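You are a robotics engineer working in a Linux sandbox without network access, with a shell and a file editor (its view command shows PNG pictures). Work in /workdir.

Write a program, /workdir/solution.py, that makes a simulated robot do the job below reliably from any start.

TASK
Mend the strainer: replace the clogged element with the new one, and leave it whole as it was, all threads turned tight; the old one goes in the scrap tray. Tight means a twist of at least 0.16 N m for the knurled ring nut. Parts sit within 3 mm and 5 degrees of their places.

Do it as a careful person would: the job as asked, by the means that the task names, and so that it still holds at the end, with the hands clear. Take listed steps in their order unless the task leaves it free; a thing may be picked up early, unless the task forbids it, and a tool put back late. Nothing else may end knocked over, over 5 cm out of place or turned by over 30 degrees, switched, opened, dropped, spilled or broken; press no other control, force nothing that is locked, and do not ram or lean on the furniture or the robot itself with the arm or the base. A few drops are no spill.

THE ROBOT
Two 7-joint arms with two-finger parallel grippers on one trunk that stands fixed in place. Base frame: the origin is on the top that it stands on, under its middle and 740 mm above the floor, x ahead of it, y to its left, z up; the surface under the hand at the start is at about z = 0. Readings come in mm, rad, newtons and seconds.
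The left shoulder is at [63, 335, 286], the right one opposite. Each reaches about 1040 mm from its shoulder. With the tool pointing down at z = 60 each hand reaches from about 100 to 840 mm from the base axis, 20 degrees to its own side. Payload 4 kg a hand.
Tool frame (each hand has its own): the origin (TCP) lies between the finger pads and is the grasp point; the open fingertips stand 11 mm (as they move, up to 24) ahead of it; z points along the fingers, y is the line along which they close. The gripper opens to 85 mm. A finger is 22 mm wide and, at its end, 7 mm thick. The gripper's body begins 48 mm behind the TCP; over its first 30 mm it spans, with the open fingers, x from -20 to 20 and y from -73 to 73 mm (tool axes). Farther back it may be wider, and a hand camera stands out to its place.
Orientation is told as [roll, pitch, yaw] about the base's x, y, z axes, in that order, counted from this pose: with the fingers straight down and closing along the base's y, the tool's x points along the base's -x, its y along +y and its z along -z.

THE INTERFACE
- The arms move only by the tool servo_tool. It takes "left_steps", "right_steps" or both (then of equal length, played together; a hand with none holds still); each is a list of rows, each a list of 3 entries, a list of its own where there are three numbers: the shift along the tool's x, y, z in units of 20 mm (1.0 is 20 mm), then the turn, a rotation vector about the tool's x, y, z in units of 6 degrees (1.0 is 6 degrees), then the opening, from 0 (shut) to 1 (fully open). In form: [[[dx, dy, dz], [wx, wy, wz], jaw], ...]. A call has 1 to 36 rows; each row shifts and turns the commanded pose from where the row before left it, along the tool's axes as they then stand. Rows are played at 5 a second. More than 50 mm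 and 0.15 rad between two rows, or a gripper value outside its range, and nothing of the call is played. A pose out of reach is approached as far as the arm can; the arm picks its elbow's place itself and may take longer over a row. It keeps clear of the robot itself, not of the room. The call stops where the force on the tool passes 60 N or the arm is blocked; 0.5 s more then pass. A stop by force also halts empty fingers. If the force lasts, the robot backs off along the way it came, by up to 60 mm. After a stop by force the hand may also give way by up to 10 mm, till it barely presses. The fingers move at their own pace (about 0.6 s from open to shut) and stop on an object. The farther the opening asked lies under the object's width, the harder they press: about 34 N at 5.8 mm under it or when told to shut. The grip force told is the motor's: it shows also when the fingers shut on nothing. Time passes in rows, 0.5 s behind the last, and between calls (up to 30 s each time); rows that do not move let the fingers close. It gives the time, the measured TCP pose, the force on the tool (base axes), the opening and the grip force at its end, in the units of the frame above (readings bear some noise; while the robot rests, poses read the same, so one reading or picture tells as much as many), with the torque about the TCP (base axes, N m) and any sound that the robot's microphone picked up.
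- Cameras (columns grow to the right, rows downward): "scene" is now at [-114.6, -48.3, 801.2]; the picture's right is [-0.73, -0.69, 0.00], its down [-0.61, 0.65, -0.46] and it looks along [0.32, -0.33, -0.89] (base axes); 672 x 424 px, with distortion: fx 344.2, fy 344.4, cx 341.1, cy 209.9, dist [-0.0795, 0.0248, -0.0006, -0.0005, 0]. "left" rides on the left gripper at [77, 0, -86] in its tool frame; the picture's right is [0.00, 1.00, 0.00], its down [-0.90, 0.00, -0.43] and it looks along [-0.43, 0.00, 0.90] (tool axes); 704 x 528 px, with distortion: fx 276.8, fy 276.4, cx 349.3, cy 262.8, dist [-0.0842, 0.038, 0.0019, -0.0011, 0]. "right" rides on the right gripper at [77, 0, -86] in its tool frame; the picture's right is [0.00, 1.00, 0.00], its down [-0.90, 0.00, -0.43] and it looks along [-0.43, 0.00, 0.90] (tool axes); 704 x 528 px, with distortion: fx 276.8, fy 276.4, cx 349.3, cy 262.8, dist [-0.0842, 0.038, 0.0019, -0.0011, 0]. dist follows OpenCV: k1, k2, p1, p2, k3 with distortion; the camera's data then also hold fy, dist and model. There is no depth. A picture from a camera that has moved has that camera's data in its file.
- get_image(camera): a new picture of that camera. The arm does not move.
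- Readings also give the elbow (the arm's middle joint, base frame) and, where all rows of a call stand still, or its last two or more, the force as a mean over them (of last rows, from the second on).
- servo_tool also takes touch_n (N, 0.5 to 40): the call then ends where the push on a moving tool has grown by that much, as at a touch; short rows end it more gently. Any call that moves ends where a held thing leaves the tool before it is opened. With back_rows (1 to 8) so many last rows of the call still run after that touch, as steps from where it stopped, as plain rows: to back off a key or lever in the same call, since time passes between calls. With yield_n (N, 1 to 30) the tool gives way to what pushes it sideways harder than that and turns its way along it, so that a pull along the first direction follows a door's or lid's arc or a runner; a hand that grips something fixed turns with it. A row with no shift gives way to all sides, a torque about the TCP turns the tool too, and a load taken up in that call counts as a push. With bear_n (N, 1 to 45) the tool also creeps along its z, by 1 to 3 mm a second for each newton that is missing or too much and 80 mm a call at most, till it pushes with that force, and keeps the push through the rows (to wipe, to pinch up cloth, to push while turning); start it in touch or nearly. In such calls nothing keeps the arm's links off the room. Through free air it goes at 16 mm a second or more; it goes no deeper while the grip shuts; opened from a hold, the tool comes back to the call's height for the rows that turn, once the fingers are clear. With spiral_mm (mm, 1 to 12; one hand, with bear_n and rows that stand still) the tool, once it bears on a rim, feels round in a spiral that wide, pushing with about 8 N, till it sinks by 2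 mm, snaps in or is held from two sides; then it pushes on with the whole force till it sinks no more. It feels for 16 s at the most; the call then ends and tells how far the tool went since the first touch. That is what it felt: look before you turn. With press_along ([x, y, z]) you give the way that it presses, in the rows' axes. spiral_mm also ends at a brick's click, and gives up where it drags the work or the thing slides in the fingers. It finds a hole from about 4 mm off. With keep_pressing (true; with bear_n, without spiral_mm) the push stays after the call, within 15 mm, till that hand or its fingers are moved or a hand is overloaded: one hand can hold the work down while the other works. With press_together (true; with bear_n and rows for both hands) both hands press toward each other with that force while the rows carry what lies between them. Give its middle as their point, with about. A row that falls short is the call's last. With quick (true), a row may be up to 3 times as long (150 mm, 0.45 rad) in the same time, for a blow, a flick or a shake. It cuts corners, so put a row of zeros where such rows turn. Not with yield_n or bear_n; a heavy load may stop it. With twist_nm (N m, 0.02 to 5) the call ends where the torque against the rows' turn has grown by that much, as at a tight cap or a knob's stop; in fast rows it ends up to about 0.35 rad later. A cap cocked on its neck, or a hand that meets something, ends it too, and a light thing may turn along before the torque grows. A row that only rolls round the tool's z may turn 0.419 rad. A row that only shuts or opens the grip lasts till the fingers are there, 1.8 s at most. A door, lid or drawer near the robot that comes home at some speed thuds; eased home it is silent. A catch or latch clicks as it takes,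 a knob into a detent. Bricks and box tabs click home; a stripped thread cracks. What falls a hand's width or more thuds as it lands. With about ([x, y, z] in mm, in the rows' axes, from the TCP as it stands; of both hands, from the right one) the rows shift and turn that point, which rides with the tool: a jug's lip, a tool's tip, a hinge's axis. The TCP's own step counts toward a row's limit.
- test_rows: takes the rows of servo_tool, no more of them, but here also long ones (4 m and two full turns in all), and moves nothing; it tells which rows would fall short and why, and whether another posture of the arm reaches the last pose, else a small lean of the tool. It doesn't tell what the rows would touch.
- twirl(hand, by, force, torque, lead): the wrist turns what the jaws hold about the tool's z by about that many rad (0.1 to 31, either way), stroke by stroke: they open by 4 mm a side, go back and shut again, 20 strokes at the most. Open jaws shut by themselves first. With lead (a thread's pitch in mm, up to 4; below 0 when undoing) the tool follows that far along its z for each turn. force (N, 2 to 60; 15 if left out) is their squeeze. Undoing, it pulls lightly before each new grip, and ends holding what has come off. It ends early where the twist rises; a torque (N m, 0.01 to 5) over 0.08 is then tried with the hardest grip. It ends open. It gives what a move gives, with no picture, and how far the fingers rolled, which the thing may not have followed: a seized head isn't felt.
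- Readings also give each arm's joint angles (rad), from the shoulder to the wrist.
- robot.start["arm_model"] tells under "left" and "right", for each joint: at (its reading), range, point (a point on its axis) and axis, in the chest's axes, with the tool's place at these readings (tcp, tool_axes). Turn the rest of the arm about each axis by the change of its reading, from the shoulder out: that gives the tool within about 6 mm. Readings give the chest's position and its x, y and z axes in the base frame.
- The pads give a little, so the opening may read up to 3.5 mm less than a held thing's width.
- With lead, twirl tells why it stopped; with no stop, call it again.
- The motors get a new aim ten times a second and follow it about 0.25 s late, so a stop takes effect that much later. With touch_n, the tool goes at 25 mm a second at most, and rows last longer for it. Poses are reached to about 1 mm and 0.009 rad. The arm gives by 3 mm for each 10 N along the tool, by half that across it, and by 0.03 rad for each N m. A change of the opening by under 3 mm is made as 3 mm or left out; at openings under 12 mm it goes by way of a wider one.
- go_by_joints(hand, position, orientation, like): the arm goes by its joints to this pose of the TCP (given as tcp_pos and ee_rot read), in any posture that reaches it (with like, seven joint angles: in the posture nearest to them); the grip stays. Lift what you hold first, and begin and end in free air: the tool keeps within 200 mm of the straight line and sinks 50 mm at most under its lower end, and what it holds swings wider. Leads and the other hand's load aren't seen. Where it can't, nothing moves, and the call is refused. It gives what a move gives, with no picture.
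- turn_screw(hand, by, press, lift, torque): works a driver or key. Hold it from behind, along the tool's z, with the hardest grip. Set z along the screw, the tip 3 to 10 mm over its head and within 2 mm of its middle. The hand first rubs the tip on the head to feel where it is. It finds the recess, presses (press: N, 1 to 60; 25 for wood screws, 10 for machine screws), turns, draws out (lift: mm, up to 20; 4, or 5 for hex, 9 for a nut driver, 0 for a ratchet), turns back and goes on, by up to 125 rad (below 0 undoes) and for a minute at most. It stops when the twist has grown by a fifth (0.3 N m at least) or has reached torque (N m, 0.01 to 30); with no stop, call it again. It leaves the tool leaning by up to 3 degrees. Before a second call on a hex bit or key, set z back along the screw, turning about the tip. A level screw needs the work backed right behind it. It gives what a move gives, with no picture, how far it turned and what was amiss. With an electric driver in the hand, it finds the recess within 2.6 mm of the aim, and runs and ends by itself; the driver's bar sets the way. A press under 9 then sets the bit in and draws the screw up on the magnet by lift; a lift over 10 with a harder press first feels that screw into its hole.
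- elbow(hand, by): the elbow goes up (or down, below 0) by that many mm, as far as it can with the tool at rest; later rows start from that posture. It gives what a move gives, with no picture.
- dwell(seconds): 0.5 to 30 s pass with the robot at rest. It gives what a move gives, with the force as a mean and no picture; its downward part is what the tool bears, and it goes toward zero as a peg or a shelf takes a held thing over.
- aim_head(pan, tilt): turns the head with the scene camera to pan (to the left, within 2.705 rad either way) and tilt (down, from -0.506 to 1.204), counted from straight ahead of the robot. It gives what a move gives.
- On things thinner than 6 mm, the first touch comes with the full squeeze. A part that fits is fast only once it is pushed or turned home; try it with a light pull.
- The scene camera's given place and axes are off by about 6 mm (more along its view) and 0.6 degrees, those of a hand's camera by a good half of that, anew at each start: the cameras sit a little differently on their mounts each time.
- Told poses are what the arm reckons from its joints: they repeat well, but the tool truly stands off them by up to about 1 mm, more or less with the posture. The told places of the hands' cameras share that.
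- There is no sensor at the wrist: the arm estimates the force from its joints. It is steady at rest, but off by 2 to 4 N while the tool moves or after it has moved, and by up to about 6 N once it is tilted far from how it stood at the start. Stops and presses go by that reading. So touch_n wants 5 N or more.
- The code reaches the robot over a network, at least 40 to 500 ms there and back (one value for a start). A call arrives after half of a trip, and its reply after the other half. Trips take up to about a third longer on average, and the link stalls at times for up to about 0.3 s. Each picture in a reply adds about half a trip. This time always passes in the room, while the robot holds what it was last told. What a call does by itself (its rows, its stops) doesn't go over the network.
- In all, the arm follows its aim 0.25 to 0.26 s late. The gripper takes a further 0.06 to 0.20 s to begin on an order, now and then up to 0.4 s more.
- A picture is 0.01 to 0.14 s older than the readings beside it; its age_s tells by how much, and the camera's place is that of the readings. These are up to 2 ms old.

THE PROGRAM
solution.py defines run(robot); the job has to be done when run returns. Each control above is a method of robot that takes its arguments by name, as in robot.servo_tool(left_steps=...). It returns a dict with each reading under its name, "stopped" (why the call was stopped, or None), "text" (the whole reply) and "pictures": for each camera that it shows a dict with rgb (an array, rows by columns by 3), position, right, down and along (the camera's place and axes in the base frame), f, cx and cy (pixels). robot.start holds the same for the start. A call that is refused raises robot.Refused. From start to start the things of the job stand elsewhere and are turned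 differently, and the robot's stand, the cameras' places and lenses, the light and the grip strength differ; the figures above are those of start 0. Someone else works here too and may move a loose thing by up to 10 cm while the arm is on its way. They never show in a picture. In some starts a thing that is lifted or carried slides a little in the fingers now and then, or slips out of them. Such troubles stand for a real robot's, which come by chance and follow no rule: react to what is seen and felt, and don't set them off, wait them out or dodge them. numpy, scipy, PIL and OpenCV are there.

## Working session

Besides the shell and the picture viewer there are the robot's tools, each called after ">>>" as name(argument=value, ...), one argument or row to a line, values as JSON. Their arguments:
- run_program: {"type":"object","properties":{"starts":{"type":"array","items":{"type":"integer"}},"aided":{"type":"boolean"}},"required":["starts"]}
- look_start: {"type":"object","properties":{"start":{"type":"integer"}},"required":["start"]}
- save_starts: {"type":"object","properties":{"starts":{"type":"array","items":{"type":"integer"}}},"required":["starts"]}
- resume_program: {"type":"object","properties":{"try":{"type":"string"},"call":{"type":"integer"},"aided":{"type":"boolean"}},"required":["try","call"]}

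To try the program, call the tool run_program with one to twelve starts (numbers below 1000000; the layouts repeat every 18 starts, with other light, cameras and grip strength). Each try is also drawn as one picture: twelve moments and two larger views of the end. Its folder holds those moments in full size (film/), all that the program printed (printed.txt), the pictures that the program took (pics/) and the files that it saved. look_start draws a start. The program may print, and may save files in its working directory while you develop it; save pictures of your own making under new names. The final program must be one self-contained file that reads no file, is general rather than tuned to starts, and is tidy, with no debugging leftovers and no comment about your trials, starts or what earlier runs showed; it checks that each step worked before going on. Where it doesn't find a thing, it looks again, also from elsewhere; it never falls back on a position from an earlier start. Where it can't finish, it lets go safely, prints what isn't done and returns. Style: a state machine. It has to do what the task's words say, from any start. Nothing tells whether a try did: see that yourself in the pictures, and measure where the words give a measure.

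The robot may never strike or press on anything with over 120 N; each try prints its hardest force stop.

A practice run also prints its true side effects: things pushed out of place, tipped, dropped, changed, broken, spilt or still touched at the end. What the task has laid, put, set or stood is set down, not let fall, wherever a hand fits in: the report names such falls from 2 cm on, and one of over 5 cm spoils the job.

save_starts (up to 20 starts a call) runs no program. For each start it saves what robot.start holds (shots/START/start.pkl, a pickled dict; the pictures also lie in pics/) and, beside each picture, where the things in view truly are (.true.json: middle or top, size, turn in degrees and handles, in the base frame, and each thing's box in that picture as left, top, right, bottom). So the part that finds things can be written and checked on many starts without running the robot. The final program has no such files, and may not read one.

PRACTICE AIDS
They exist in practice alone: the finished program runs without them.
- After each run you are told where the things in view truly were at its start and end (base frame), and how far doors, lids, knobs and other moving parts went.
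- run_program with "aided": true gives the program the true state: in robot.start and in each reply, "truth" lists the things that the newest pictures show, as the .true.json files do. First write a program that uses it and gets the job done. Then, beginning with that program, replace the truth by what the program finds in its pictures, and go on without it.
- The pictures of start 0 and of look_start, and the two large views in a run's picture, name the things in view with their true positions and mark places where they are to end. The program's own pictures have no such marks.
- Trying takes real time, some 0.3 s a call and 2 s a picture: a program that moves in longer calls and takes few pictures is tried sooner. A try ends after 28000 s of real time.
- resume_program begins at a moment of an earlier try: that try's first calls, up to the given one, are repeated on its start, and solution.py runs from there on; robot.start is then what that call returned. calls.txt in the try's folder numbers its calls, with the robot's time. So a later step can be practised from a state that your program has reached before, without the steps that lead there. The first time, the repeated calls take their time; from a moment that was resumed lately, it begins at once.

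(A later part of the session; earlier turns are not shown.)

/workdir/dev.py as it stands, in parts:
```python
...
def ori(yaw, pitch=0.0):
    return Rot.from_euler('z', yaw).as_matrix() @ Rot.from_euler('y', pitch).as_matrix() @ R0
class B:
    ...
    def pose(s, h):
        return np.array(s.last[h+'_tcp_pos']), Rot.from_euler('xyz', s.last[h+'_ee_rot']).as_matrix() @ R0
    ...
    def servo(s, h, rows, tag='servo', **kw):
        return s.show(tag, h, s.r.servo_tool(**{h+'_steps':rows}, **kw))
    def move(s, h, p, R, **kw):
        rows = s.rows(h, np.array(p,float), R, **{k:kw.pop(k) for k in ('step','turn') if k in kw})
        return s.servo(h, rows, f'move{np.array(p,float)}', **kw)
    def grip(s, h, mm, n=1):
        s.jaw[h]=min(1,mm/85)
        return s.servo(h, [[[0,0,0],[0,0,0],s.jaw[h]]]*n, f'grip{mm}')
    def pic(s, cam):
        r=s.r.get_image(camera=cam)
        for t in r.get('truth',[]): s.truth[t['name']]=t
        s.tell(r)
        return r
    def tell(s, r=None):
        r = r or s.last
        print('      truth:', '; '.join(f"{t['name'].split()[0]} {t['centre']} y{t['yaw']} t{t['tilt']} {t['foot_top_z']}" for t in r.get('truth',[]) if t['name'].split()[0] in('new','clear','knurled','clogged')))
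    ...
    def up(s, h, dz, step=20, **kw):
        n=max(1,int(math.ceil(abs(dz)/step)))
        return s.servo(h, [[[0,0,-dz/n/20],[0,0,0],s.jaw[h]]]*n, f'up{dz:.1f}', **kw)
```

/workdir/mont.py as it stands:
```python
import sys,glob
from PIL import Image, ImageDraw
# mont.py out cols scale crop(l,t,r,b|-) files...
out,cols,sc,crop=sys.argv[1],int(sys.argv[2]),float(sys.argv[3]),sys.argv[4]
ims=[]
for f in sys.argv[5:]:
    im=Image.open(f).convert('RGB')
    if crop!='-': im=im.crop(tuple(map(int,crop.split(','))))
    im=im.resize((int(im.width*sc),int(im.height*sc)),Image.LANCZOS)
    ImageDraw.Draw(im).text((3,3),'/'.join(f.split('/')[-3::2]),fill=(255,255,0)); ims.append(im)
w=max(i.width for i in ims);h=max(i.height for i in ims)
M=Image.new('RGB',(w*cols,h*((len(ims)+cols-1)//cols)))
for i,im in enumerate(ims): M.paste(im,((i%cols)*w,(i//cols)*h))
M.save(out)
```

>>> run_program(
  starts=[17,10,8],
  aided=true,
)

```text
start 17: the program ran to its end; ended at 27 s after 70 calls; force stops 0; side effects: none; picture: runs/010_start17/film.png
truly, at the start (base frame, mm): clear strainer dome middle [62.0, -221.0, 89.0], turned -45.0 degrees; knurled ring nut middle [62.0, -221.0, 57.0], turned -45.0 degrees; clogged element middle [62.0, -221.0, 90.0], turned -45.0 degrees; scrap top [628.0, -405.0, 4.0], turned 37.0 degrees; shop paper roll middle [402.0, -617.0, 115.0], turned 49.0 degrees; strainer leaflet middle [354.0, -245.0, 133.0], turned -37.0 degrees; scrap tray middle [628.0, -405.0, 15.0], turned 37.0 degrees
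truly, at the end (base frame, mm): new element middle [169.0, -436.0, 27.0], turned 125.0 degrees; clear strainer dome middle [62.0, -221.0, 89.0], turned -45.0 degrees; knurled ring nut middle [62.0, -221.0, 57.0], turned -45.0 degrees; clogged element middle [62.0, -221.0, 90.0], turned -45.0 degrees; shop paper roll middle [402.0, -617.0, 115.0], turned 49.0 degrees; strainer leaflet middle [370.0, -252.0, 133.0], turned -69.0 degrees; scrap tray middle [637.0, -414.0, 15.0], turned 46.0 degrees
y; short by 4.0 mm and 0.0 rad; no clear posture reaches the last pose from here; it does with the tool turned by [-0.105, 0.244, 0.0] rad about the base axes)
170 70 5.4 left hand would fall short: row 14, 15, 16, 17, 18, 19, 20, 21, 22, 23, 24 (row 14: the arm would meet the robot's body; short by 22.0 mm and 0.0 rad; no clear posture reaches the last pose from here; it does with the tool turned by [-0.157, 0.209, 0.0] rad about the base axes)
[19.4] move[200. -60. 200.] left [200.4, -58.6, 199.8] [-0.002, 0.002, 0.003] F [-0.3, 0.3, -0.2] T [-0.05, -0.01, -0.1] w 70.3 g 0.0 q [1.169, 0.363, -0.068, 1.778, 0.024, 0.998, 1.892]  
      truth: new [169.0, -436.0, 27.0] y125.0 t0 [0.0, 54.0]; clear [62.0, -221.0, 89.0] y-45.0 t0 [57.0, 121.0]; knurled [62.0, -221.0, 57.0] y-45.0 t0 [49.0, 64.0]; clogged [62.0, -221.0, 90.0] y-45.0 t0 [63.0, 117.0]
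[21.4] move[200. -60. 200.] left [197.8, -64.1, 213.4] [-0.023, 0.522, -0.014] F [-9.3, 3.0, 26.9] T [-0.31, -2.73, 0.31] w 70.3 g 0.0 q [0.819, 0.557, -0.164, 1.567, -0.36, 1.335, 2.32]  
      truth: new [169.0, -436.0, 27.0] y125.0 t0 [0.0, 54.0]; clear [62.0, -221.0, 89.0] y-45.0 t0 [57.0, 121.0]; knurled [62.0, -221.0, 57.0] y-45.0 t0 [49.0, 64.0]; clogged [62.0, -221.0, 90.0] y-45.0 t0 [63.0, 117.0]
[23.1] move[ 200. -150.  200.] left [208.1, -146.7, 211.0] [-0.04, 0.548, 0.019] F [-0.9, 16.2, 45.7] T [-1.04, -3.84, 1.45] w 70.3 g 0.1 q [0.904, 0.705, -0.136, 1.307, -0.407, 1.405, 2.215]  
      truth: new [169.0, -436.0, 27.0] y125.0 t0 [0.0, 54.0]; clear [62.0, -221.0, 89.0] y-45.0 t0 [57.0, 121.0]; knurled [62.0, -221.0, 57.0] y-45.0 t0 [49.0, 64.0]; clogged [62.0, -221.0, 90.0] y-45.0 t0 [63.0, 117.0]
[25.4] move[ 200. -150.  200.] left [190.8, -149.0, 174.6] [0.164, 0.649, 0.851] F [0.2, 0.2, 0.1] T [-0.15, 0.05, 0.25] w 70.3 g 0.1 q [0.859, 0.616, -0.073, 1.7, -0.749, 1.026, 1.892]  
      truth: new [169.0, -436.0, 27.0] y125.0 t0 [0.0, 54.0]; clear [62.0, -221.0, 89.0] y-45.0 t0 [57.0, 121.0]; knurled [62.0, -221.0, 57.0] y-45.0 t0 [49.0, 64.0]; clogged [62.0, -221.0, 90.0] y-45.0 t0 [63.0, 117.0]
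[27.0] move[ 200. -150.  200.] left [200.1, -150.0, 199.3] [0.007, 1.0, 0.806] F [1.0, -0.2, -0.1] T [-0.19, 0.03, 0.36] w 70.3 g 0.1 q [0.564, 0.665, -0.253, 1.871, -1.089, 1.004, 2.375]  
      truth: new [169.0, -436.0, 27.0] y125.0 t0 [0.0, 54.0]; clear [62.0, -221.0, 89.0] y-45.0 t0 [57.0, 121.0]; knurled [62.0, -221.0, 57.0] y-45.0 t0 [49.0, 64.0]; clogged [62.0, -221.0, 90.0] y-45.0 t0 [63.0, 117.0]

start 10: the program ran to its end; ended at 26 s after 70 calls; force stops 0; side effects: none; picture: runs/010_start10/film.png
truly, at the start (base frame, mm): new element middle [184.0, -173.0, 27.0], turned -89.0 degrees; clear strainer dome middle [62.0, -150.0, 89.0], turned -45.0 degrees; knurled ring nut middle [62.0, -150.0, 57.0], turned -45.0 degrees; clogged element middle [62.0, -150.0, 90.0], turned -45.0 degrees; scrap top [708.0, -215.0, 4.0], turned 59.0 degrees; shop paper roll middle [402.0, -546.0, 115.0], turned 49.0 degrees; strainer leaflet middle [404.0, -68.0, 133.0], turned -60.0 degrees
truly, at the end (base frame, mm): new element middle [184.0, -173.0, 27.0], turned -89.0 degrees; clear strainer dome middle [62.0, -150.0, 89.0], turned -45.0 degrees; knurled ring nut middle [62.0, -150.0, 57.0], turned -45.0 degrees; clogged element middle [62.0, -150.0, 90.0], turned -45.0 degrees; strainer leaflet middle [404.0, -68.0, 133.0], turned -60.0 degrees; shop paper roll middle [402.0, -546.0, 115.0], turned 49.0 degrees
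y row is in reach
170 70 3.3 every row is in reach
170 70 3.6 every row is in reach
170 70 3.9 every row is in reach
170 70 4.2 every row is in reach
170 70 4.5 every row is in reach
170 70 4.8 every row is in reach
170 70 5.1 every row is in reach
170 70 5.4 left hand would fall short: row 14, 15, 16, 17, 18, 19, 20, 21, 22, 23, 24 (row 14: the arm would meet the robot's body; short by 10.0 mm and 0.0 rad; another posture of the arm reaches the last pose)
[17.9] move[200. -60. 200.] left [199.6, -59.3, 200.0] [-0.007, 0.005, 0.009] F [-0.3, 1.3, 1.0] T [-0.14, 0.0, 0.1] w 70.3 g 0.0 q [1.218, 0.36, 0.0, 1.784, -0.007, 0.995, 1.92]  
      truth: new [184.0, -173.0, 27.0] y-89.0 t0 [0.0, 54.0]; clear [62.0, -150.0, 89.0] y-45.0 t0 [57.0, 121.0]; knurled [62.0, -150.0, 57.0] y-45.0 t0 [49.0, 64.0]; clogged [62.0, -150.0, 90.0] y-45.0 t0 [63.0, 117.0]
[19.8] move[200. -60. 200.] left [200.8, -60.3, 200.7] [-0.002, 0.593, -0.005] F [-0.4, -1.6, 0.6] T [0.19, 0.06, 0.04] w 70.3 g 0.1 q [0.806, 0.613, -0.138, 1.55, -0.394, 1.375, 2.368]  
      truth: new [184.0, -173.0, 27.0] y-89.0 t0 [0.0, 54.0]; clear [62.0, -150.0, 89.0] y-45.0 t0 [57.0, 121.0]; knurled [62.0, -150.0, 57.0] y-45.0 t0 [49.0, 64.0]; clogged [62.0, -150.0, 90.0] y-45.0 t0 [63.0, 117.0]
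[21.6] move[ 200. -150.  200.] left [199.5, -150.1, 198.8] [0.012, 0.598, 0.007] F [0.4, -0.6, -0.6] T [0.12, 0.32, 0.1] w 70.3 g 0.0 q [0.923, 0.773, -0.133, 1.243, -0.41, 1.475, 2.217]  
      truth: new [184.0, -173.0, 27.0] y-89.0 t0 [0.0, 54.0]; clear [62.0, -150.0, 89.0] y-45.0 t0 [57.0, 121.0]; knurled [62.0, -150.0, 57.0] y-45.0 t0 [49.0, 64.0]; clogged [62.0, -150.0, 90.0] y-45.0 t0 [63.0, 117.0]
[23.7] move[ 200. -150.  200.] left [200.2, -149.1, 199.6] [0.002, 0.606, 0.801] F [-1.0, -0.6, 1.7] T [0.13, -0.14, 0.34] w 70.3 g 0.0 q [0.899, 0.496, -0.042, 1.773, -0.754, 0.92, 1.892]  
      truth: new [184.0, -173.0, 27.0] y-89.0 t0 [0.0, 54.0]; clear [62.0, -150.0, 89.0] y-45.0 t0 [57.0, 121.0]; knurled [62.0, -150.0, 57.0] y-45.0 t0 [49.0, 64.0]; clogged [62.0, -150.0, 90.0] y-45.0 t0 [63.0, 117.0]
[25.4] move[ 200. -150.  200.] left [200.4, -150.8, 199.7] [-0.005, 1.0, 0.794] F [0.7, -0.4, -0.6] T [0.01, 0.15, 0.32] w 70.3 g 0.0 q [0.583, 0.661, -0.225, 1.871, -1.103, 1.019, 2.389]  
      truth: new [184.0, -173.0, 27.0] y-89.0 t0 [0.0, 54.0]; clear [62.0, -150.0, 89.0] y-45.0 t0 [57.0, 121.0]; knurled [62.0, -150.0, 57.0] y-45.0 t0 [49.0, 64.0]; clogged [62.0, -150.0, 90.0] y-45.0 t0 [63.0, 117.0]

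start 8: the program ran to its end; ended at 25 s after 70 calls; force stops 0; side effects: none; picture: runs/010_start8/film.png
truly, at the start (base frame, mm): new element middle [49.0, -216.0, 27.0], turned -174.0 degrees; clear strainer dome middle [98.0, -115.0, 89.0], turned -45.0 degrees; knurled ring nut middle [98.0, -115.0, 57.0], turned -45.0 degrees; clogged element middle [98.0, -115.0, 90.0], turned -45.0 degrees; shop paper roll middle [437.0, -510.0, 115.0], turned 49.0 degrees; strainer leaflet middle [433.0, -131.0, 133.0], turned -56.0 degrees; scrap tray middle [771.0, -254.0, 15.0], turned 38.0 degrees
truly, at the end (base frame, mm): new element middle [49.0, -216.0, 27.0], turned -174.0 degrees; clear strainer dome middle [98.0, -115.0, 89.0], turned -45.0 degrees; knurled ring nut middle [98.0, -115.0, 57.0], turned -45.0 degrees; clogged element middle [98.0, -115.0, 90.0], turned -45.0 degrees; shop paper roll middle [437.0, -510.0, 115.0], turned 49.0 degrees; strainer leaflet middle [433.0, -131.0, 133.0], turned -56.0 degrees
 every row is in reach
170 70 3.3 every row is in reach
170 70 3.6 every row is in reach
170 70 3.9 every row is in reach
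170 70 4.2 every row is in reach
170 70 4.5 every row is in reach
170 70 4.8 every row is in reach
170 70 5.1 every row is in reach
170 70 5.4 left hand would fall short: row 17, 18, 19, 20, 21, 22, 23, 24 (row 17: the arm would meet the robot's body; short by 8.0 mm and 0.0 rad; another posture of the arm reaches the last pose)
[17.4] move[200. -60. 200.] left [200.4, -59.0, 200.3] [-0.002, -0.005, -0.003] F [1.4, 0.4, -0.6] T [-0.08, -0.21, -0.13] w 70.6 g 0.1 q [1.086, 0.37, -0.187, 1.777, 0.086, 1.0, 1.838]  
      truth: new [49.0, -216.0, 27.0] y-174.0 t0 [0.0, 54.0]; clear [98.0, -115.0, 89.0] y-45.0 t0 [57.0, 121.0]; knurled [98.0, -115.0, 57.0] y-45.0 t0 [49.0, 64.0]; clogged [98.0, -115.0, 90.0] y-45.0 t0 [63.0, 117.0]
[19.5] move[200. -60. 200.] left [200.4, -60.8, 199.8] [0.002, 0.604, -0.002] F [1.4, -2.5, -2.4] T [0.4, 0.01, -0.25] w 70.6 g 0.0 q [0.71, 0.637, -0.29, 1.541, -0.326, 1.354, 2.299]  
      truth: new [49.0, -216.0, 27.0] y-174.0 t0 [0.0, 54.0]; clear [98.0, -115.0, 89.0] y-45.0 t0 [57.0, 121.0]; knurled [98.0, -115.0, 57.0] y-45.0 t0 [49.0, 64.0]; clogged [98.0, -115.0, 90.0] y-45.0 t0 [63.0, 117.0]
[21.0] move[ 200. -150.  200.] left [199.7, -149.4, 199.3] [0.002, 0.599, -0.004] F [0.9, -1.4, -3.6] T [0.15, 0.04, -0.25] w 70.6 g 0.2 q [0.852, 0.784, -0.271, 1.246, -0.33, 1.445, 2.166]  
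      truth: new [49.0, -216.0, 27.0] y-174.0 t0 [0.0, 54.0]; clear [98.0, -115.0, 89.0] y-45.0 t0 [57.0, 121.0]; knurled [98.0, -115.0, 57.0] y-45.0 t0 [49.0, 64.0]; clogged [98.0, -115.0, 90.0] y-45.0 t0 [63.0, 117.0]
[23.1] move[ 200. -150.  200.] left [200.6, -150.5, 201.3] [-0.005, 0.599, 0.806] F [0.9, -2.2, -3.2] T [0.25, 0.02, -0.23] w 70.6 g 0.1 q [0.801, 0.499, -0.19, 1.773, -0.672, 0.864, 1.813]  
      truth: new [49.0, -216.0, 27.0] y-174.0 t0 [0.0, 54.0]; clear [98.0, -115.0, 89.0] y-45.0 t0 [57.0, 121.0]; knurled [98.0, -115.0, 57.0] y-45.0 t0 [49.0, 64.0]; clogged [98.0, -115.0, 90.0] y-45.0 t0 [63.0, 117.0]
[24.6] move[ 200. -150.  200.] left [199.3, -150.2, 198.9] [0.0, 0.999, 0.798] F [3.4, -2.3, -1.5] T [0.37, -0.04, -0.69] w 70.6 g 0.1 q [0.469, 0.691, -0.4, 1.868, -1.016, 0.929, 2.327]  
      truth: new [49.0, -216.0, 27.0] y-174.0 t0 [0.0, 54.0]; clear [98.0, -115.0, 89.0] y-45.0 t0 [57.0, 121.0]; knurled [98.0, -115.0, 57.0] y-45.0 t0 [49.0, 64.0]; clogged [98.0, -115.0, 90.0] y-45.0 t0 [63.0, 117.0]
```

```bash
cd /workdir; for s in 17 10 8; do echo == $s; grep -E "^(76|170) " runs/010_start$s/printed.txt | grep -v "every row" | sed -E 's/left hand would fall short: row [0-9, ]*//; s/; it does with.*//' | cut -c1-170; done; python3 mont.py my/a.png 2 1.0 - $(ls runs/010_start17/pics/*left.png | tail -7 | head -3)  $(ls runs/010_start10/pics/*left.png | tail -3)
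```

```text
== 17
76 70 -2.4 (row 12: joint 6, 7 at its end (1 is at the shoulder); short by 2.0 mm and 0.192 rad; another posture of the arm reaches the last pose)
76 70 -2.1 (row 18: the arm would meet the other arm; short by 22.0 mm and 0.0 rad; another posture of the arm reaches the last pose)
76 70 -1.8 (row 18: the arm would meet the other arm; short by 22.0 mm and 0.0 rad; no clear posture reaches the last pose from here
76 70 -1.5 (row 18: the arm would meet the other arm; short by 22.0 mm and 0.0 rad; another posture of the arm reaches the last pose)
76 70 -1.2 (row 18: the arm would meet the other arm; short by 22.0 mm and 0.0 rad; no clear posture reaches the last pose from here
76 70 -0.9 (row 18: the arm would meet the other arm; short by 8.0 mm and 0.0 rad; another posture of the arm reaches the last pose)
76 70 -0.6 (row 17: the arm would meet the other arm; short by 21.0 mm and 0.0 rad; another posture of the arm reaches the last pose)
76 70 -0.3 (row 17: the arm would meet the other arm; short by 22.0 mm and 0.0 rad; no clear posture reaches the last pose from here
76 70 -0.0 (row 17: the arm would meet the other arm; short by 22.0 mm and 0.0 rad; no clear posture reaches the last pose from here
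76 70 0.3 (row 17: the arm would meet the other arm; short by 11.0 mm and 0.0 rad; no clear posture reaches the last pose from here
76 70 0.6 (row 18: the arm would meet the other arm; short by 14.0 mm and 0.0 rad; no clear posture reaches the last pose from here
76 70 0.9 (row 15: the arm would meet the other arm; short by 15.0 mm and 0.0 rad; no clear posture reaches the last pose from here
76 70 1.2 (row 15: the arm would meet the other arm; short by 17.0 mm and 0.0 rad; no clear posture reaches the last pose from here
76 70 1.5 (row 15: the arm would meet the other arm; short by 7.0 mm and 0.0 rad; no clear posture reaches the last pose from here
76 70 1.8 (row 16: the arm would meet the other arm; short by 4.0 mm and 0.0 rad; no clear posture reaches the last pose from here
76 70 2.1 (row 18: the arm would meet the other arm; short by 23.0 mm and 0.0 rad; no clear posture reaches the last pose from here
76 70 2.4 (row 18: the arm would meet the other arm; short by 8.0 mm and 0.0 rad; no clear posture reaches the last pose from here
76 70 2.7 (row 17: the arm would meet the other arm; short by 23.0 mm and 0.0 rad; no clear posture reaches the last pose from here
76 70 3.0 (row 17: the arm would meet the other arm; short by 23.0 mm and 0.0 rad; no clear posture reaches the last pose from here
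76 70 3.3 (row 17: the arm would meet the other arm; short by 17.0 mm and 0.0 rad; no clear posture reaches the last pose from here
76 70 3.6 (row 18: the arm would meet the robot's body; short by 23.0 mm and 0.0 rad; no clear posture reaches the last pose from here
76 70 3.9 (row 18: the arm would meet the robot's body; short by 11.0 mm and 0.0 rad; another posture of the arm reaches the last pose)
76 70 4.2 (row 17: the arm would meet the robot's body; short by 10.0 mm and 0.0 rad; another posture of the arm reaches the last pose)
76 70 4.5 (row 17: the arm would meet the robot's body; short by 11.0 mm and 0.0 rad; another posture of the arm reaches the last pose)
76 70 4.8 (row 18: the arm would meet the robot's body; short by 25.0 mm and 0.0 rad; another posture of the arm reaches the last pose)
76 70 5.1 (row 17: the arm would meet the robot's body; short by 4.0 mm and 0.0 rad; no clear posture reaches the last pose from here
76 70 5.4 (row 14: the arm would meet the robot's body; short by 22.0 mm and 0.0 rad; another posture of the arm reaches the last pose)
170 70 -2.4 (row 12: joint 6, 7 at its end (1 is at the shoulder); short by 2.0 mm and 0.192 rad; another posture of the arm reaches the last pose)
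170 70 -2.1 (row 18: the arm would meet the other arm; short by 22.0 mm and 0.0 rad; no clear posture reaches the last pose from here
170 70 -1.8 (row 18: the arm would meet the other arm; short by 22.0 mm and 0.0 rad; no clear posture reaches the last pose from here
170 70 -1.5 (row 18: the arm would meet the other arm; short by 22.0 mm and 0.0 rad; no clear posture reaches the last pose from here
170 70 -1.2 (row 18: the arm would meet the other arm; short by 22.0 mm and 0.0 rad; no clear posture reaches the last pose from here
170 70 -0.9 (row 18: the arm would meet the other arm; short by 8.0 mm and 0.0 rad; no clear posture reaches the last pose from here
170 70 -0.6 (row 17: the arm would meet the other arm; short by 21.0 mm and 0.0 rad; no clear posture reaches the last pose from here
170 70 -0.3 (row 17: the arm would meet the other arm; short by 22.0 mm and 0.0 rad; no clear posture reaches the last pose from here
170 70 -0.0 (row 17: the arm would meet the other arm; short by 22.0 mm and 0.0 rad; no clear posture reaches the last pose from here
170 70 0.3 (row 17: the arm would meet the other arm; short by 11.0 mm and 0.0 rad; no clear posture reaches the last pose from here
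170 70 0.6 (row 18: the arm would meet the other arm; short by 14.0 mm and 0.0 rad; no clear posture reaches the last pose from here
170 70 0.9 (row 15: the arm would meet the other arm; short by 15.0 mm and 0.0 rad; no clear posture reaches the last pose from here
170 70 1.2 (row 15: the arm would meet the other arm; short by 17.0 mm and 0.0 rad; no clear posture reaches the last pose from here
170 70 1.5 (row 15: the arm would meet the other arm; short by 7.0 mm and 0.0 rad; no clear posture reaches the last pose from here
170 70 1.8 (row 16: the arm would meet the other arm; short by 4.0 mm and 0.0 rad; no clear posture reaches the last pose from here
170 70 2.1 (row 18: the arm would meet the other arm; short by 23.0 mm and 0.0 rad; no clear posture reaches the last pose from here
170 70 2.4 (row 18: the arm would meet the other arm; short by 8.0 mm and 0.0 rad; no clear posture reaches the last pose from here
170 70 2.7 (row 17: the arm would meet the other arm; short by 23.0 mm and 0.0 rad; no clear posture reaches the last pose from here
170 70 3.0 (row 17: the arm would meet the other arm; short by 23.0 mm and 0.0 rad; no clear posture reaches the last pose from here
170 70 3.3 (row 17: the arm would meet the other arm; short by 17.0 mm and 0.0 rad; no clear posture reaches the last pose from here
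170 70 3.6 (row 18: the arm would meet the robot's body; short by 23.0 mm and 0.0 rad; no clear posture reaches the last pose from here
170 70 3.9 (row 18: the arm would meet the robot's body; short by 11.0 mm and 0.0 rad; another posture of the arm reaches the last pose)
170 70 4.2 (row 17: the arm would meet the robot's body; short by 10.0 mm and 0.0 rad; no clear posture reaches the last pose from here
170 70 4.5 (row 17: the arm would meet the robot's body; short by 11.0 mm and 0.0 rad; no clear posture reaches the last pose from here
170 70 4.8 (row 18: the arm would meet the robot's body; short by 25.0 mm and 0.0 rad; no clear posture reaches the last pose from here
170 70 5.1 (row 17: the arm would meet the robot's body; short by 4.0 mm and 0.0 rad; no clear posture reaches the last pose from here
170 70 5.4 (row 14: the arm would meet the robot's body; short by 22.0 mm and 0.0 rad; no clear posture reaches the last pose from here
== 10
76 70 -2.4 (row 12: joint 6, 7 at its end (1 is at the shoulder); short by 2.0 mm and 0.192 rad; another posture of the arm reaches the last pose)
76 70 5.1 (row 24: the arm would meet the robot's body; short by 9.0 mm and 0.0 rad; another posture of the arm reaches the last pose)
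76 70 5.4 (row 14: the arm would meet the robot's body; short by 10.0 mm and 0.0 rad; another posture of the arm reaches the last pose)
170 70 -2.4 (row 12: joint 6, 7 at its end (1 is at the shoulder); short by 2.0 mm and 0.192 rad; another posture of the arm reaches the last pose)
170 70 5.4 (row 14: the arm would meet the robot's body; short by 10.0 mm and 0.0 rad; another posture of the arm reaches the last pose)
== 8
76 70 -2.4 (row 12: joint 6, 7 at its end (1 is at the shoulder); short by 2.0 mm and 0.192 rad; another posture of the arm reaches the last pose)
76 70 5.4 (row 17: the arm would meet the robot's body; short by 8.0 mm and 0.0 rad; another posture of the arm reaches the last pose)
170 70 -2.4 (row 12: joint 6, 7 at its end (1 is at the shoulder); short by 2.0 mm and 0.192 rad; another posture of the arm reaches the last pose)
170 70 5.4 (row 17: the arm would meet the robot's body; short by 8.0 mm and 0.0 rad; another posture of the arm reaches the last pose)
```

View /workdir/my/a.png

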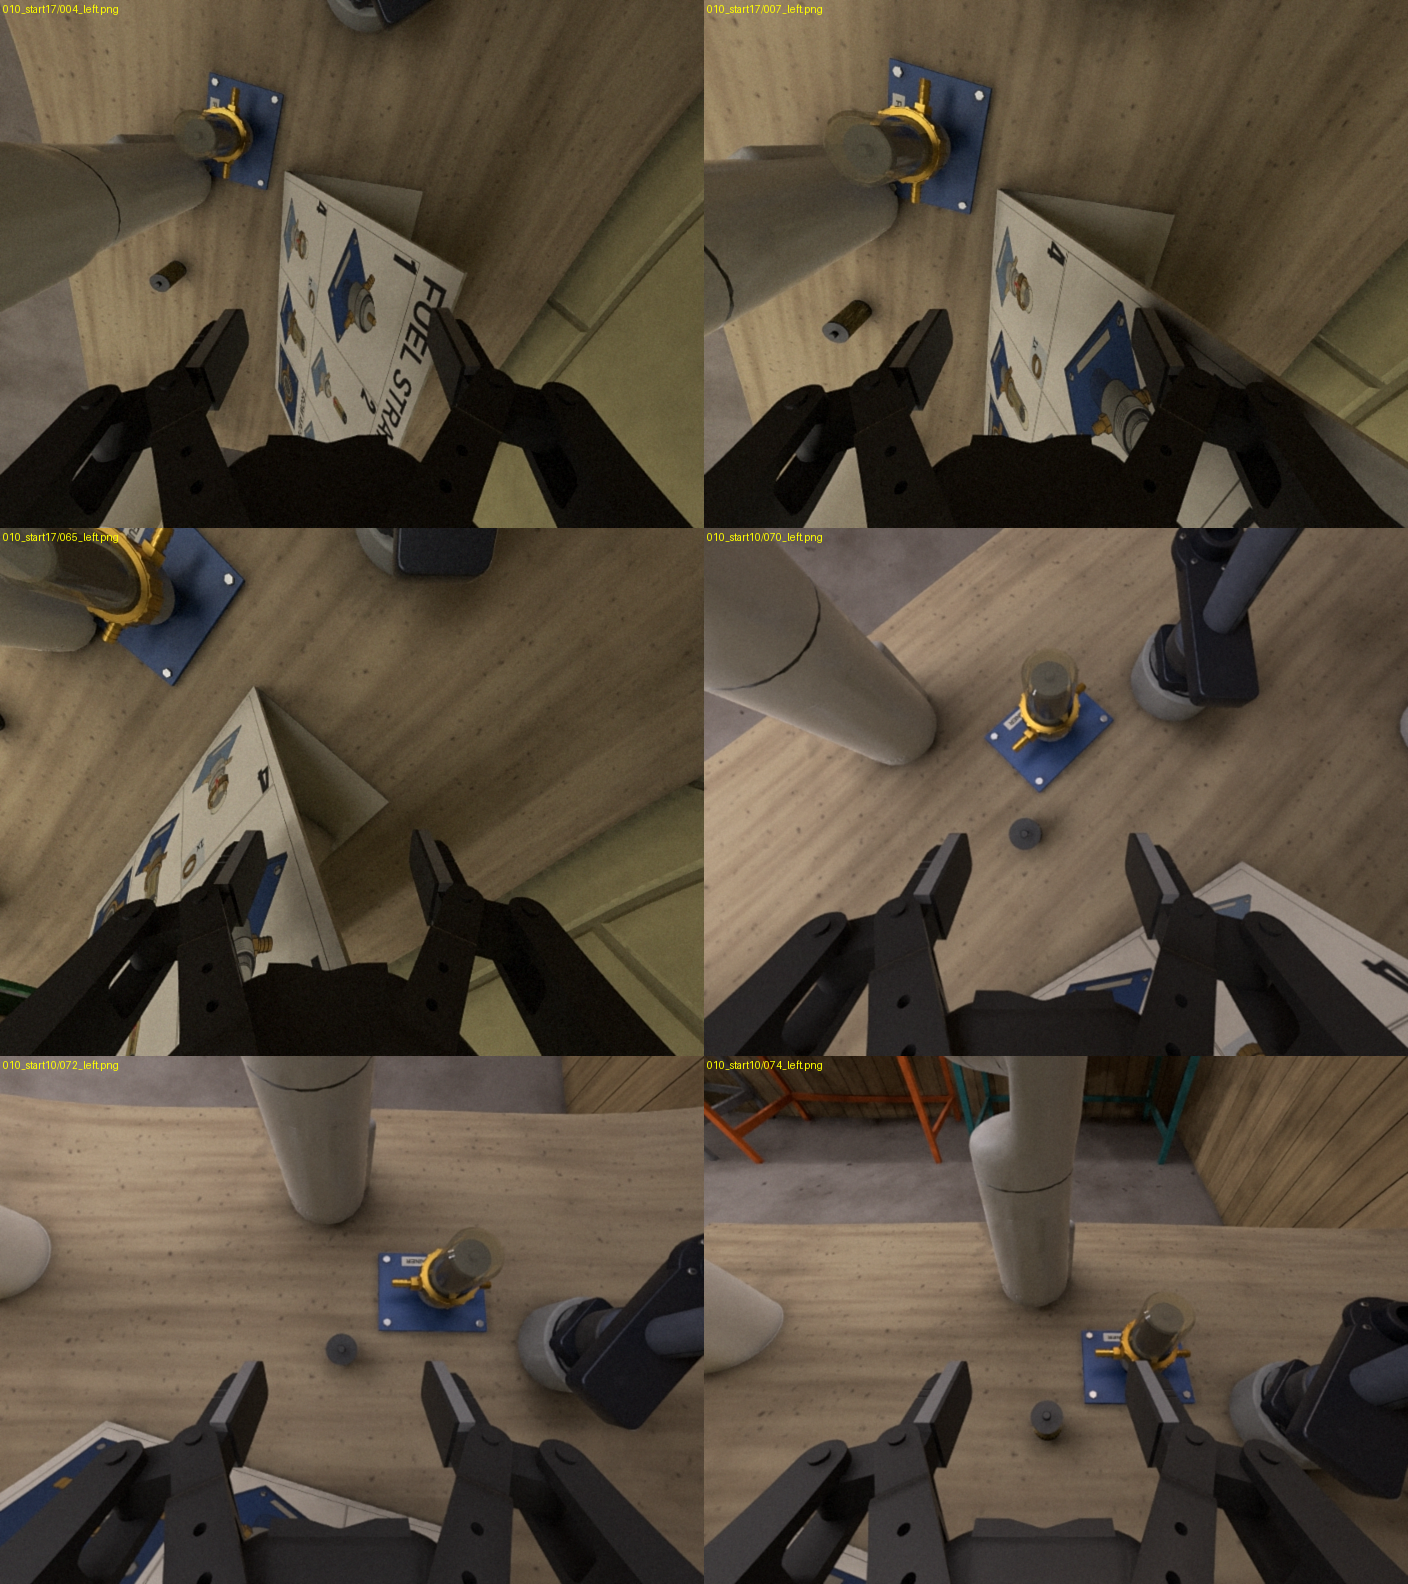

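```bash
cd /workdir; cat > solution.py <<'EOF'
import sys; sys.path.insert(0,'/workdir')
from dev import *
import re
def probe(b, c, z, yaw, u, y0=-0.8):
    h='left'; p0,Ra=b.pose(h); R=ori(yaw)
    base=np.array([60,-330.]); u=np.array(u)/np.linalg.norm(u)
    rows=[[[0,0,0],[0,0,-(yaw-y0)/math.radians(6)],b.jaw[h]]]
    d=np.array([*(base+u*170),z])-p0
    rows+=[[list(R.T@d/20),[0,0,0],b.jaw[h]]]
    rows+=[[list(R.T@np.array([*(-u*3),0])/20),[0,0,0],b.jaw[h]]]*34
    t=b.r.test_rows(left_steps=rows)['text']
    m=re.search(r'\(row (\d+): ([^;]*);', t)
    if not m: return 'ok'
    return f"{170-3*(int(m.group(1))-2)}{'' if 'other arm' in m.group(2) else 'B' if 'body' in m.group(2) else 'J'}"
def run(robot):
    b = B(robot); h='left'
    c = np.array(b.truth['knurled ring nut']['centre'])
    p,_=b.pose(h); b.move(h,[p[0]-60,p[1],400],ori(0))
    b.move(h, [130,-130,400], ori(-0.8))
    b.move(h, [100,-150,250], ori(-0.8)); b.grip(h,68)
    p,_=b.pose('right'); b.move('right',[p[0],p[1],450],ori(0))
    for a,r,z in [(-0.8,500,450),(-1.2,550,400),(-1.57,600,350),(-1.57,700,300),(-2.0,650,300)]:
        b.move('right',[60+r*math.cos(a),-330+r*math.sin(a),z],ori(a+1.5))
        for zz in (76,190):
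            print(a,r,zz,' '.join(f'{yaw:.1f}:'+probe(b,c,zz,yaw,(0,1)) for yaw in np.arange(-2.0,1.0,0.3)))
    b.pic('scene'); b.pic('left')
EOF
```

```text
(no output)
```

>>> run_program(
  starts=[17],
  aided=true,
)

```text
start 17: the program ran to its end; ended at 41 s after 112 calls; force stops 0; side effects: none; picture: runs/011_start17/film.png
truly, at the start (base frame, mm): clear strainer dome middle [62.0, -221.0, 89.0], turned -45.0 degrees; knurled ring nut middle [62.0, -221.0, 57.0], turned -45.0 degrees; clogged element middle [62.0, -221.0, 90.0], turned -45.0 degrees; scrap top [628.0, -405.0, 4.0], turned 37.0 degrees; shop paper roll middle [402.0, -617.0, 115.0], turned 49.0 degrees; strainer leaflet middle [354.0, -245.0, 133.0], turned -37.0 degrees; scrap tray middle [628.0, -405.0, 15.0], turned 37.0 degrees
truly, at the end (base frame, mm): new element middle [169.0, -436.0, 27.0], turned 125.0 degrees; clear strainer dome middle [62.0, -221.0, 89.0], turned -45.0 degrees; knurled ring nut middle [62.0, -221.0, 57.0], turned -45.0 degrees; clogged element middle [62.0, -221.0, 90.0], turned -45.0 degrees; strainer leaflet middle [354.0, -245.0, 133.0], turned -37.0 degrees
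0.004, 0.0, 0.705] F [0.0, 0.2, 0.7] T [0.09, 0.06, -0.01] w 85.1 g 0.2 q [-0.695, 0.51, 0.26, 0.726, -0.134, 1.923, -1.56]  
-0.8 500 76 -2.0:104 -1.7:104B -1.4:104B -1.1:104B -0.8:95 -0.5:104B -0.2:116B 0.1:116B 0.4:113B 0.7:122
-0.8 500 190 -2.0:110 -1.7:116 -1.4:113 -1.1:116 -0.8:107 -0.5:113 -0.2:125 0.1:125 0.4:125 0.7:110
[17.7] move[ 259.3  -842.62  400.  ] right [257.7, -841.9, 399.3] [-0.002, -0.005, 0.297] F [0.2, 3.0, -0.2] T [-0.41, 0.11, -0.04] w 85.1 g 0.1 q [-1.07, 0.625, 0.372, 0.702, -0.227, 1.841, -1.529]  
-1.2 550 76 -2.0:101B -1.7:104B -1.4:104B -1.1:104B -0.8:95B -0.5:104B -0.2:116B 0.1:116B 0.4:113B 0.7:119
-1.2 550 190 -2.0:104 -1.7:110 -1.4:107 -1.1:110 -0.8:104 -0.5:107 -0.2:122 0.1:122 0.4:122 0.7:107
[23.9] move[  60.48 -930.    350.  ] right [60.7, -930.1, 351.0] [0.002, 0.0, -0.068] F [0.4, 1.1, 1.4] T [-0.13, 0.05, -0.03] w 85.1 g 0.1 q [-1.449, 0.784, 0.447, 0.565, -0.321, 1.833, -1.52]  
-1.57 600 76 -2.0:101B -1.7:104B -1.4:104B -1.1:104B -0.8:92B -0.5:104B -0.2:116B 0.1:116B 0.4:113B 0.7:119
-1.57 600 190 -2.0:98 -1.7:104 -1.4:104 -1.1:104 -0.8:101 -0.5:110 -0.2:116 0.1:116 0.4:119 0.7:104
[29.8] move[   60.56 -1030.     300.  ] right [61.4, -978.3, 325.5] [-0.005, 0.0, -0.075] F [-0.2, 0.9, 2.8] T [-0.23, -0.04, -0.09] w 85.1 g 0.1 q [-1.562, 1.054, 0.41, 0.035, -0.401, 2.049, -1.639]  ['right hand out of reach, approached as far as the arm can: row 3 (row 3: joint 4, 6 at its end (1 is at the shoulder); short by 29.0 mm and 0.0 rad)']
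-1.57 700 76 -2.0:101B -1.7:104B -1.4:104B -1.1:104B -0.8:92B -0.5:104B -0.2:116B 0.1:116B 0.4:113B 0.7:116
-1.57 700 190 -2.0:98 -1.7:104 -1.4:101 -1.1:104 -0.8:107 -0.5:113 -0.2:113 0.1:116 0.4:116 0.7:110
[36.4] move[-210.5  -921.04  300.  ] right [-210.2, -922.5, 300.2] [-0.002, 0.002, -0.492] F [0.5, 0.0, 0.5] T [-0.01, 0.1, 0.0] w 85.1 g 0.1 q [-1.93, 0.979, 0.468, 0.316, -0.401, 1.873, -1.555]  
-2.0 650 76 -2.0:101B -1.7:104B -1.4:104B -1.1:104B -0.8:92 -0.5:104B -0.2:116B 0.1:116B 0.4:113B 0.7:116
-2.0 650 190 -2.0:113 -1.7:113 -1.4:113 -1.1:101 -0.8:116 -0.5:125 -0.2:125 0.1:125 0.4:113 0.7:116
      truth: clear [62.0, -221.0, 89.0] y-45.0 t0 [57.0, 121.0]; knurled [62.0, -221.0, 57.0] y-45.0 t0 [49.0, 64.0]; clogged [62.0, -221.0, 90.0] y-45.0 t0 [63.0, 117.0]
      truth: new [169.0, -436.0, 27.0] y125.0 t0 [0.0, 54.0]; clear [62.0, -221.0, 89.0] y-45.0 t0 [57.0, 121.0]; knurled [62.0, -221.0, 57.0] y-45.0 t0 [49.0, 64.0]; clogged [62.0, -221.0, 90.0] y-45.0 t0 [63.0, 117.0]
```

```bash
cd /workdir; cat > cam.py <<'EOF'
import json, numpy as np, cv2
from PIL import Image
np.set_printoptions(precision=1, suppress=True, linewidth=160)
class Cam:
    def __init__(s, d, rgb=None):
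        s.p=np.array(d['position'],float); R=np.array([d['right'],d['down'],d['along']],float)
        u,_,vt=np.linalg.svd(R); s.R=u@vt
        s.K=np.array([[d['f'],0,d['cx']],[0,d['fy'],d['cy']],[0,0,1.]]); s.D=np.array(d['dist'],float); s.rgb=rgb if rgb is not None else d.get('rgb')
    @staticmethod
    def load(f):
        return Cam(json.load(open(f[:-4]+'.json')), np.array(Image.open(f).convert('RGB')))
    def proj(s,P):
        P=np.asarray(P,float).reshape(-1,3); q=(P-s.p)@s.R.T
        return cv2.projectPoints(q,np.zeros(3),np.zeros(3),s.K,s.D)[0].reshape(-1,2)
    def ray(s,uv):
        n=cv2.undistortPoints(np.asarray(uv,float).reshape(-1,1,2),s.K,s.D).reshape(-1,2)
        return np.c_[n,np.ones(len(n))]@s.R
    def plane(s,uv,z=0):
        d=s.ray(uv); return s.p+d*((z-s.p[2])/d[:,2])[:,None]
    def ortho(s,x0,x1,y0,y1,z=0,res=2):
        xs=np.arange(x1,x0,-res); ys=np.arange(y1,y0,-res)
        X,Y=np.meshgrid(xs,ys,indexing='ij'); P=np.stack([X,Y,np.full(X.shape,z)],-1).reshape(-1,3)
        q=(P-s.p)@s.R.T; ok=(q[:,2]>1)&(np.hypot(q[:,0],q[:,1])<1.8*q[:,2])
        uv=s.proj(P); uv[~ok]=-10
        uv=uv.reshape(*X.shape,2).astype(np.float32)
        return cv2.remap(s.rgb,uv[...,0],uv[...,1],cv2.INTER_LINEAR)
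def tri(*pairs):
    A=np.zeros((3,3));b=np.zeros(3)
    for c,uv in pairs:
        d=c.ray(uv)[0]; d/=np.linalg.norm(d); M=np.eye(3)-np.outer(d,d); A+=M;b+=M@c.p
    return np.linalg.solve(A,b)
def grid(im,x0,x1,y0,y1,res,step=100):
    im=im.copy()
    for x in range(int(np.ceil(x0/step))*step,int(x1),step):
        r=int((x1-x)/res); cv2.line(im,(0,r),(im.shape[1],r),(0,255,255),1); cv2.putText(im,str(x),(2,r-2),0,0.4,(255,255,0))
    for y in range(int(np.ceil(y0/step))*step,int(y1),step):
        c=int((y1-y)/res); cv2.line(im,(c,0),(c,im.shape[0]),(0,255,255),1); cv2.putText(im,str(y),(c+2,12),0,0.4,(255,255,0))
    return im
EOF
python3 -c "
from cam import *
import pickle
o=[]
for s in (14,1):
    c=Cam(pickle.load(open(f'shots/{s}/start.pkl','rb'))['pictures']['scene'])
    o.append(grid(c.ortho(-400,1100,-900,700,0,2.3),-400,1100,-900,700,2.3))
Image.fromarray(np.hstack(o)).save('my/a.png')
c=Cam.load('runs/006_start0/pics/268_left.png'); a=c.ortho(90,250,-265,-105,4,0.23)
c=Cam.load('runs/006_start0/pics/252_left.png'); b=c.ortho(90,250,-265,-105,63,0.23)
Image.fromarray(np.hstack([grid(a,90,250,-265,-105,0.23,20),grid(b,90,250,-265,-105,0.23,20)])).save('my/b.png')
"
```

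```text
(no output)
```

View /workdir/my/a.png

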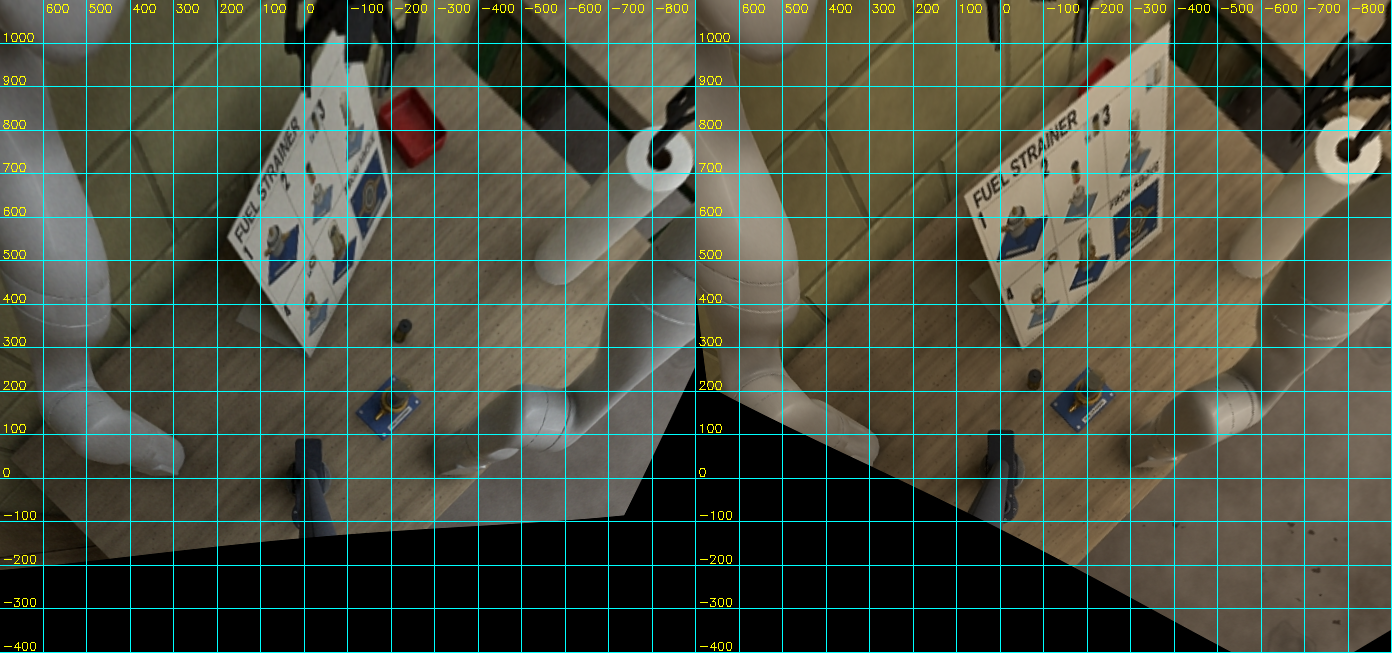

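View /workdir/my/b.png

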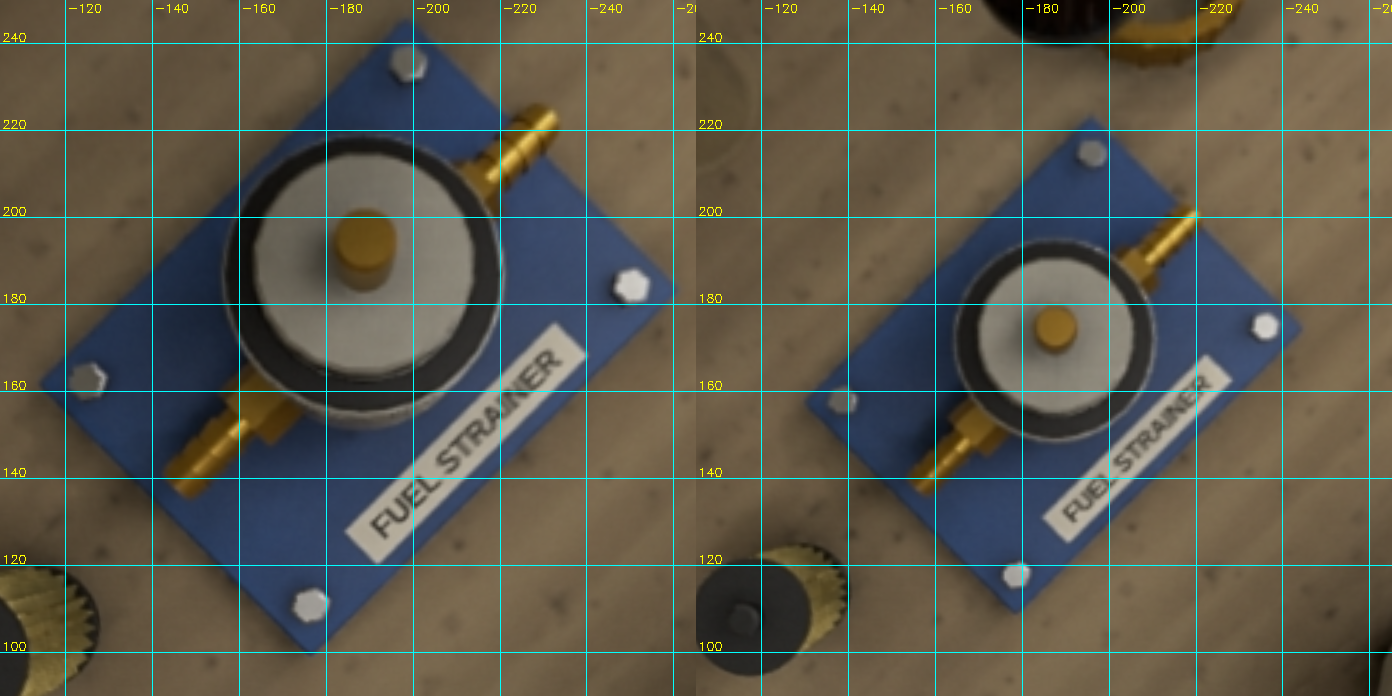

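```bash
cd /workdir; grep -nE " 256.9 | 257.0 " runs/007_start0/calls.txt; grep -E " 284.7 " runs/008_start0/calls.txt; cat > solution.py <<'EOF'
import sys; sys.path.insert(0,'/workdir')
from dev import *
def run(robot):
    b = B(robot); h='left'
    c=np.array([168.3,-185.2]); Y=ori(0.0)
    for off in [(1.5,0),(0,-1.5),(-2,1.5),(0.7,-0.7),(-1,0),(0,1),(3,1)]:
        b.move(h,[*(c+off),132],Y); b.move(h,[*(c+off),132],Y); b.tell()
        r=b.move(h,[*(c+off),110],Y,step=2,touch_n=5); b.tell()
        if r['left_tcp_pos'][2]>118:
            b.servo(h,[[[0,0,0],[0,0,0],0]]*3,'spiral',bear_n=8,spiral_mm=3); b.tell()
        b.up(h,20,step=5)
EOF
```

```text
204:204 256.9 s servo_tool
205:205 257.0 s get_image
229 284.7 s servo_tool
```

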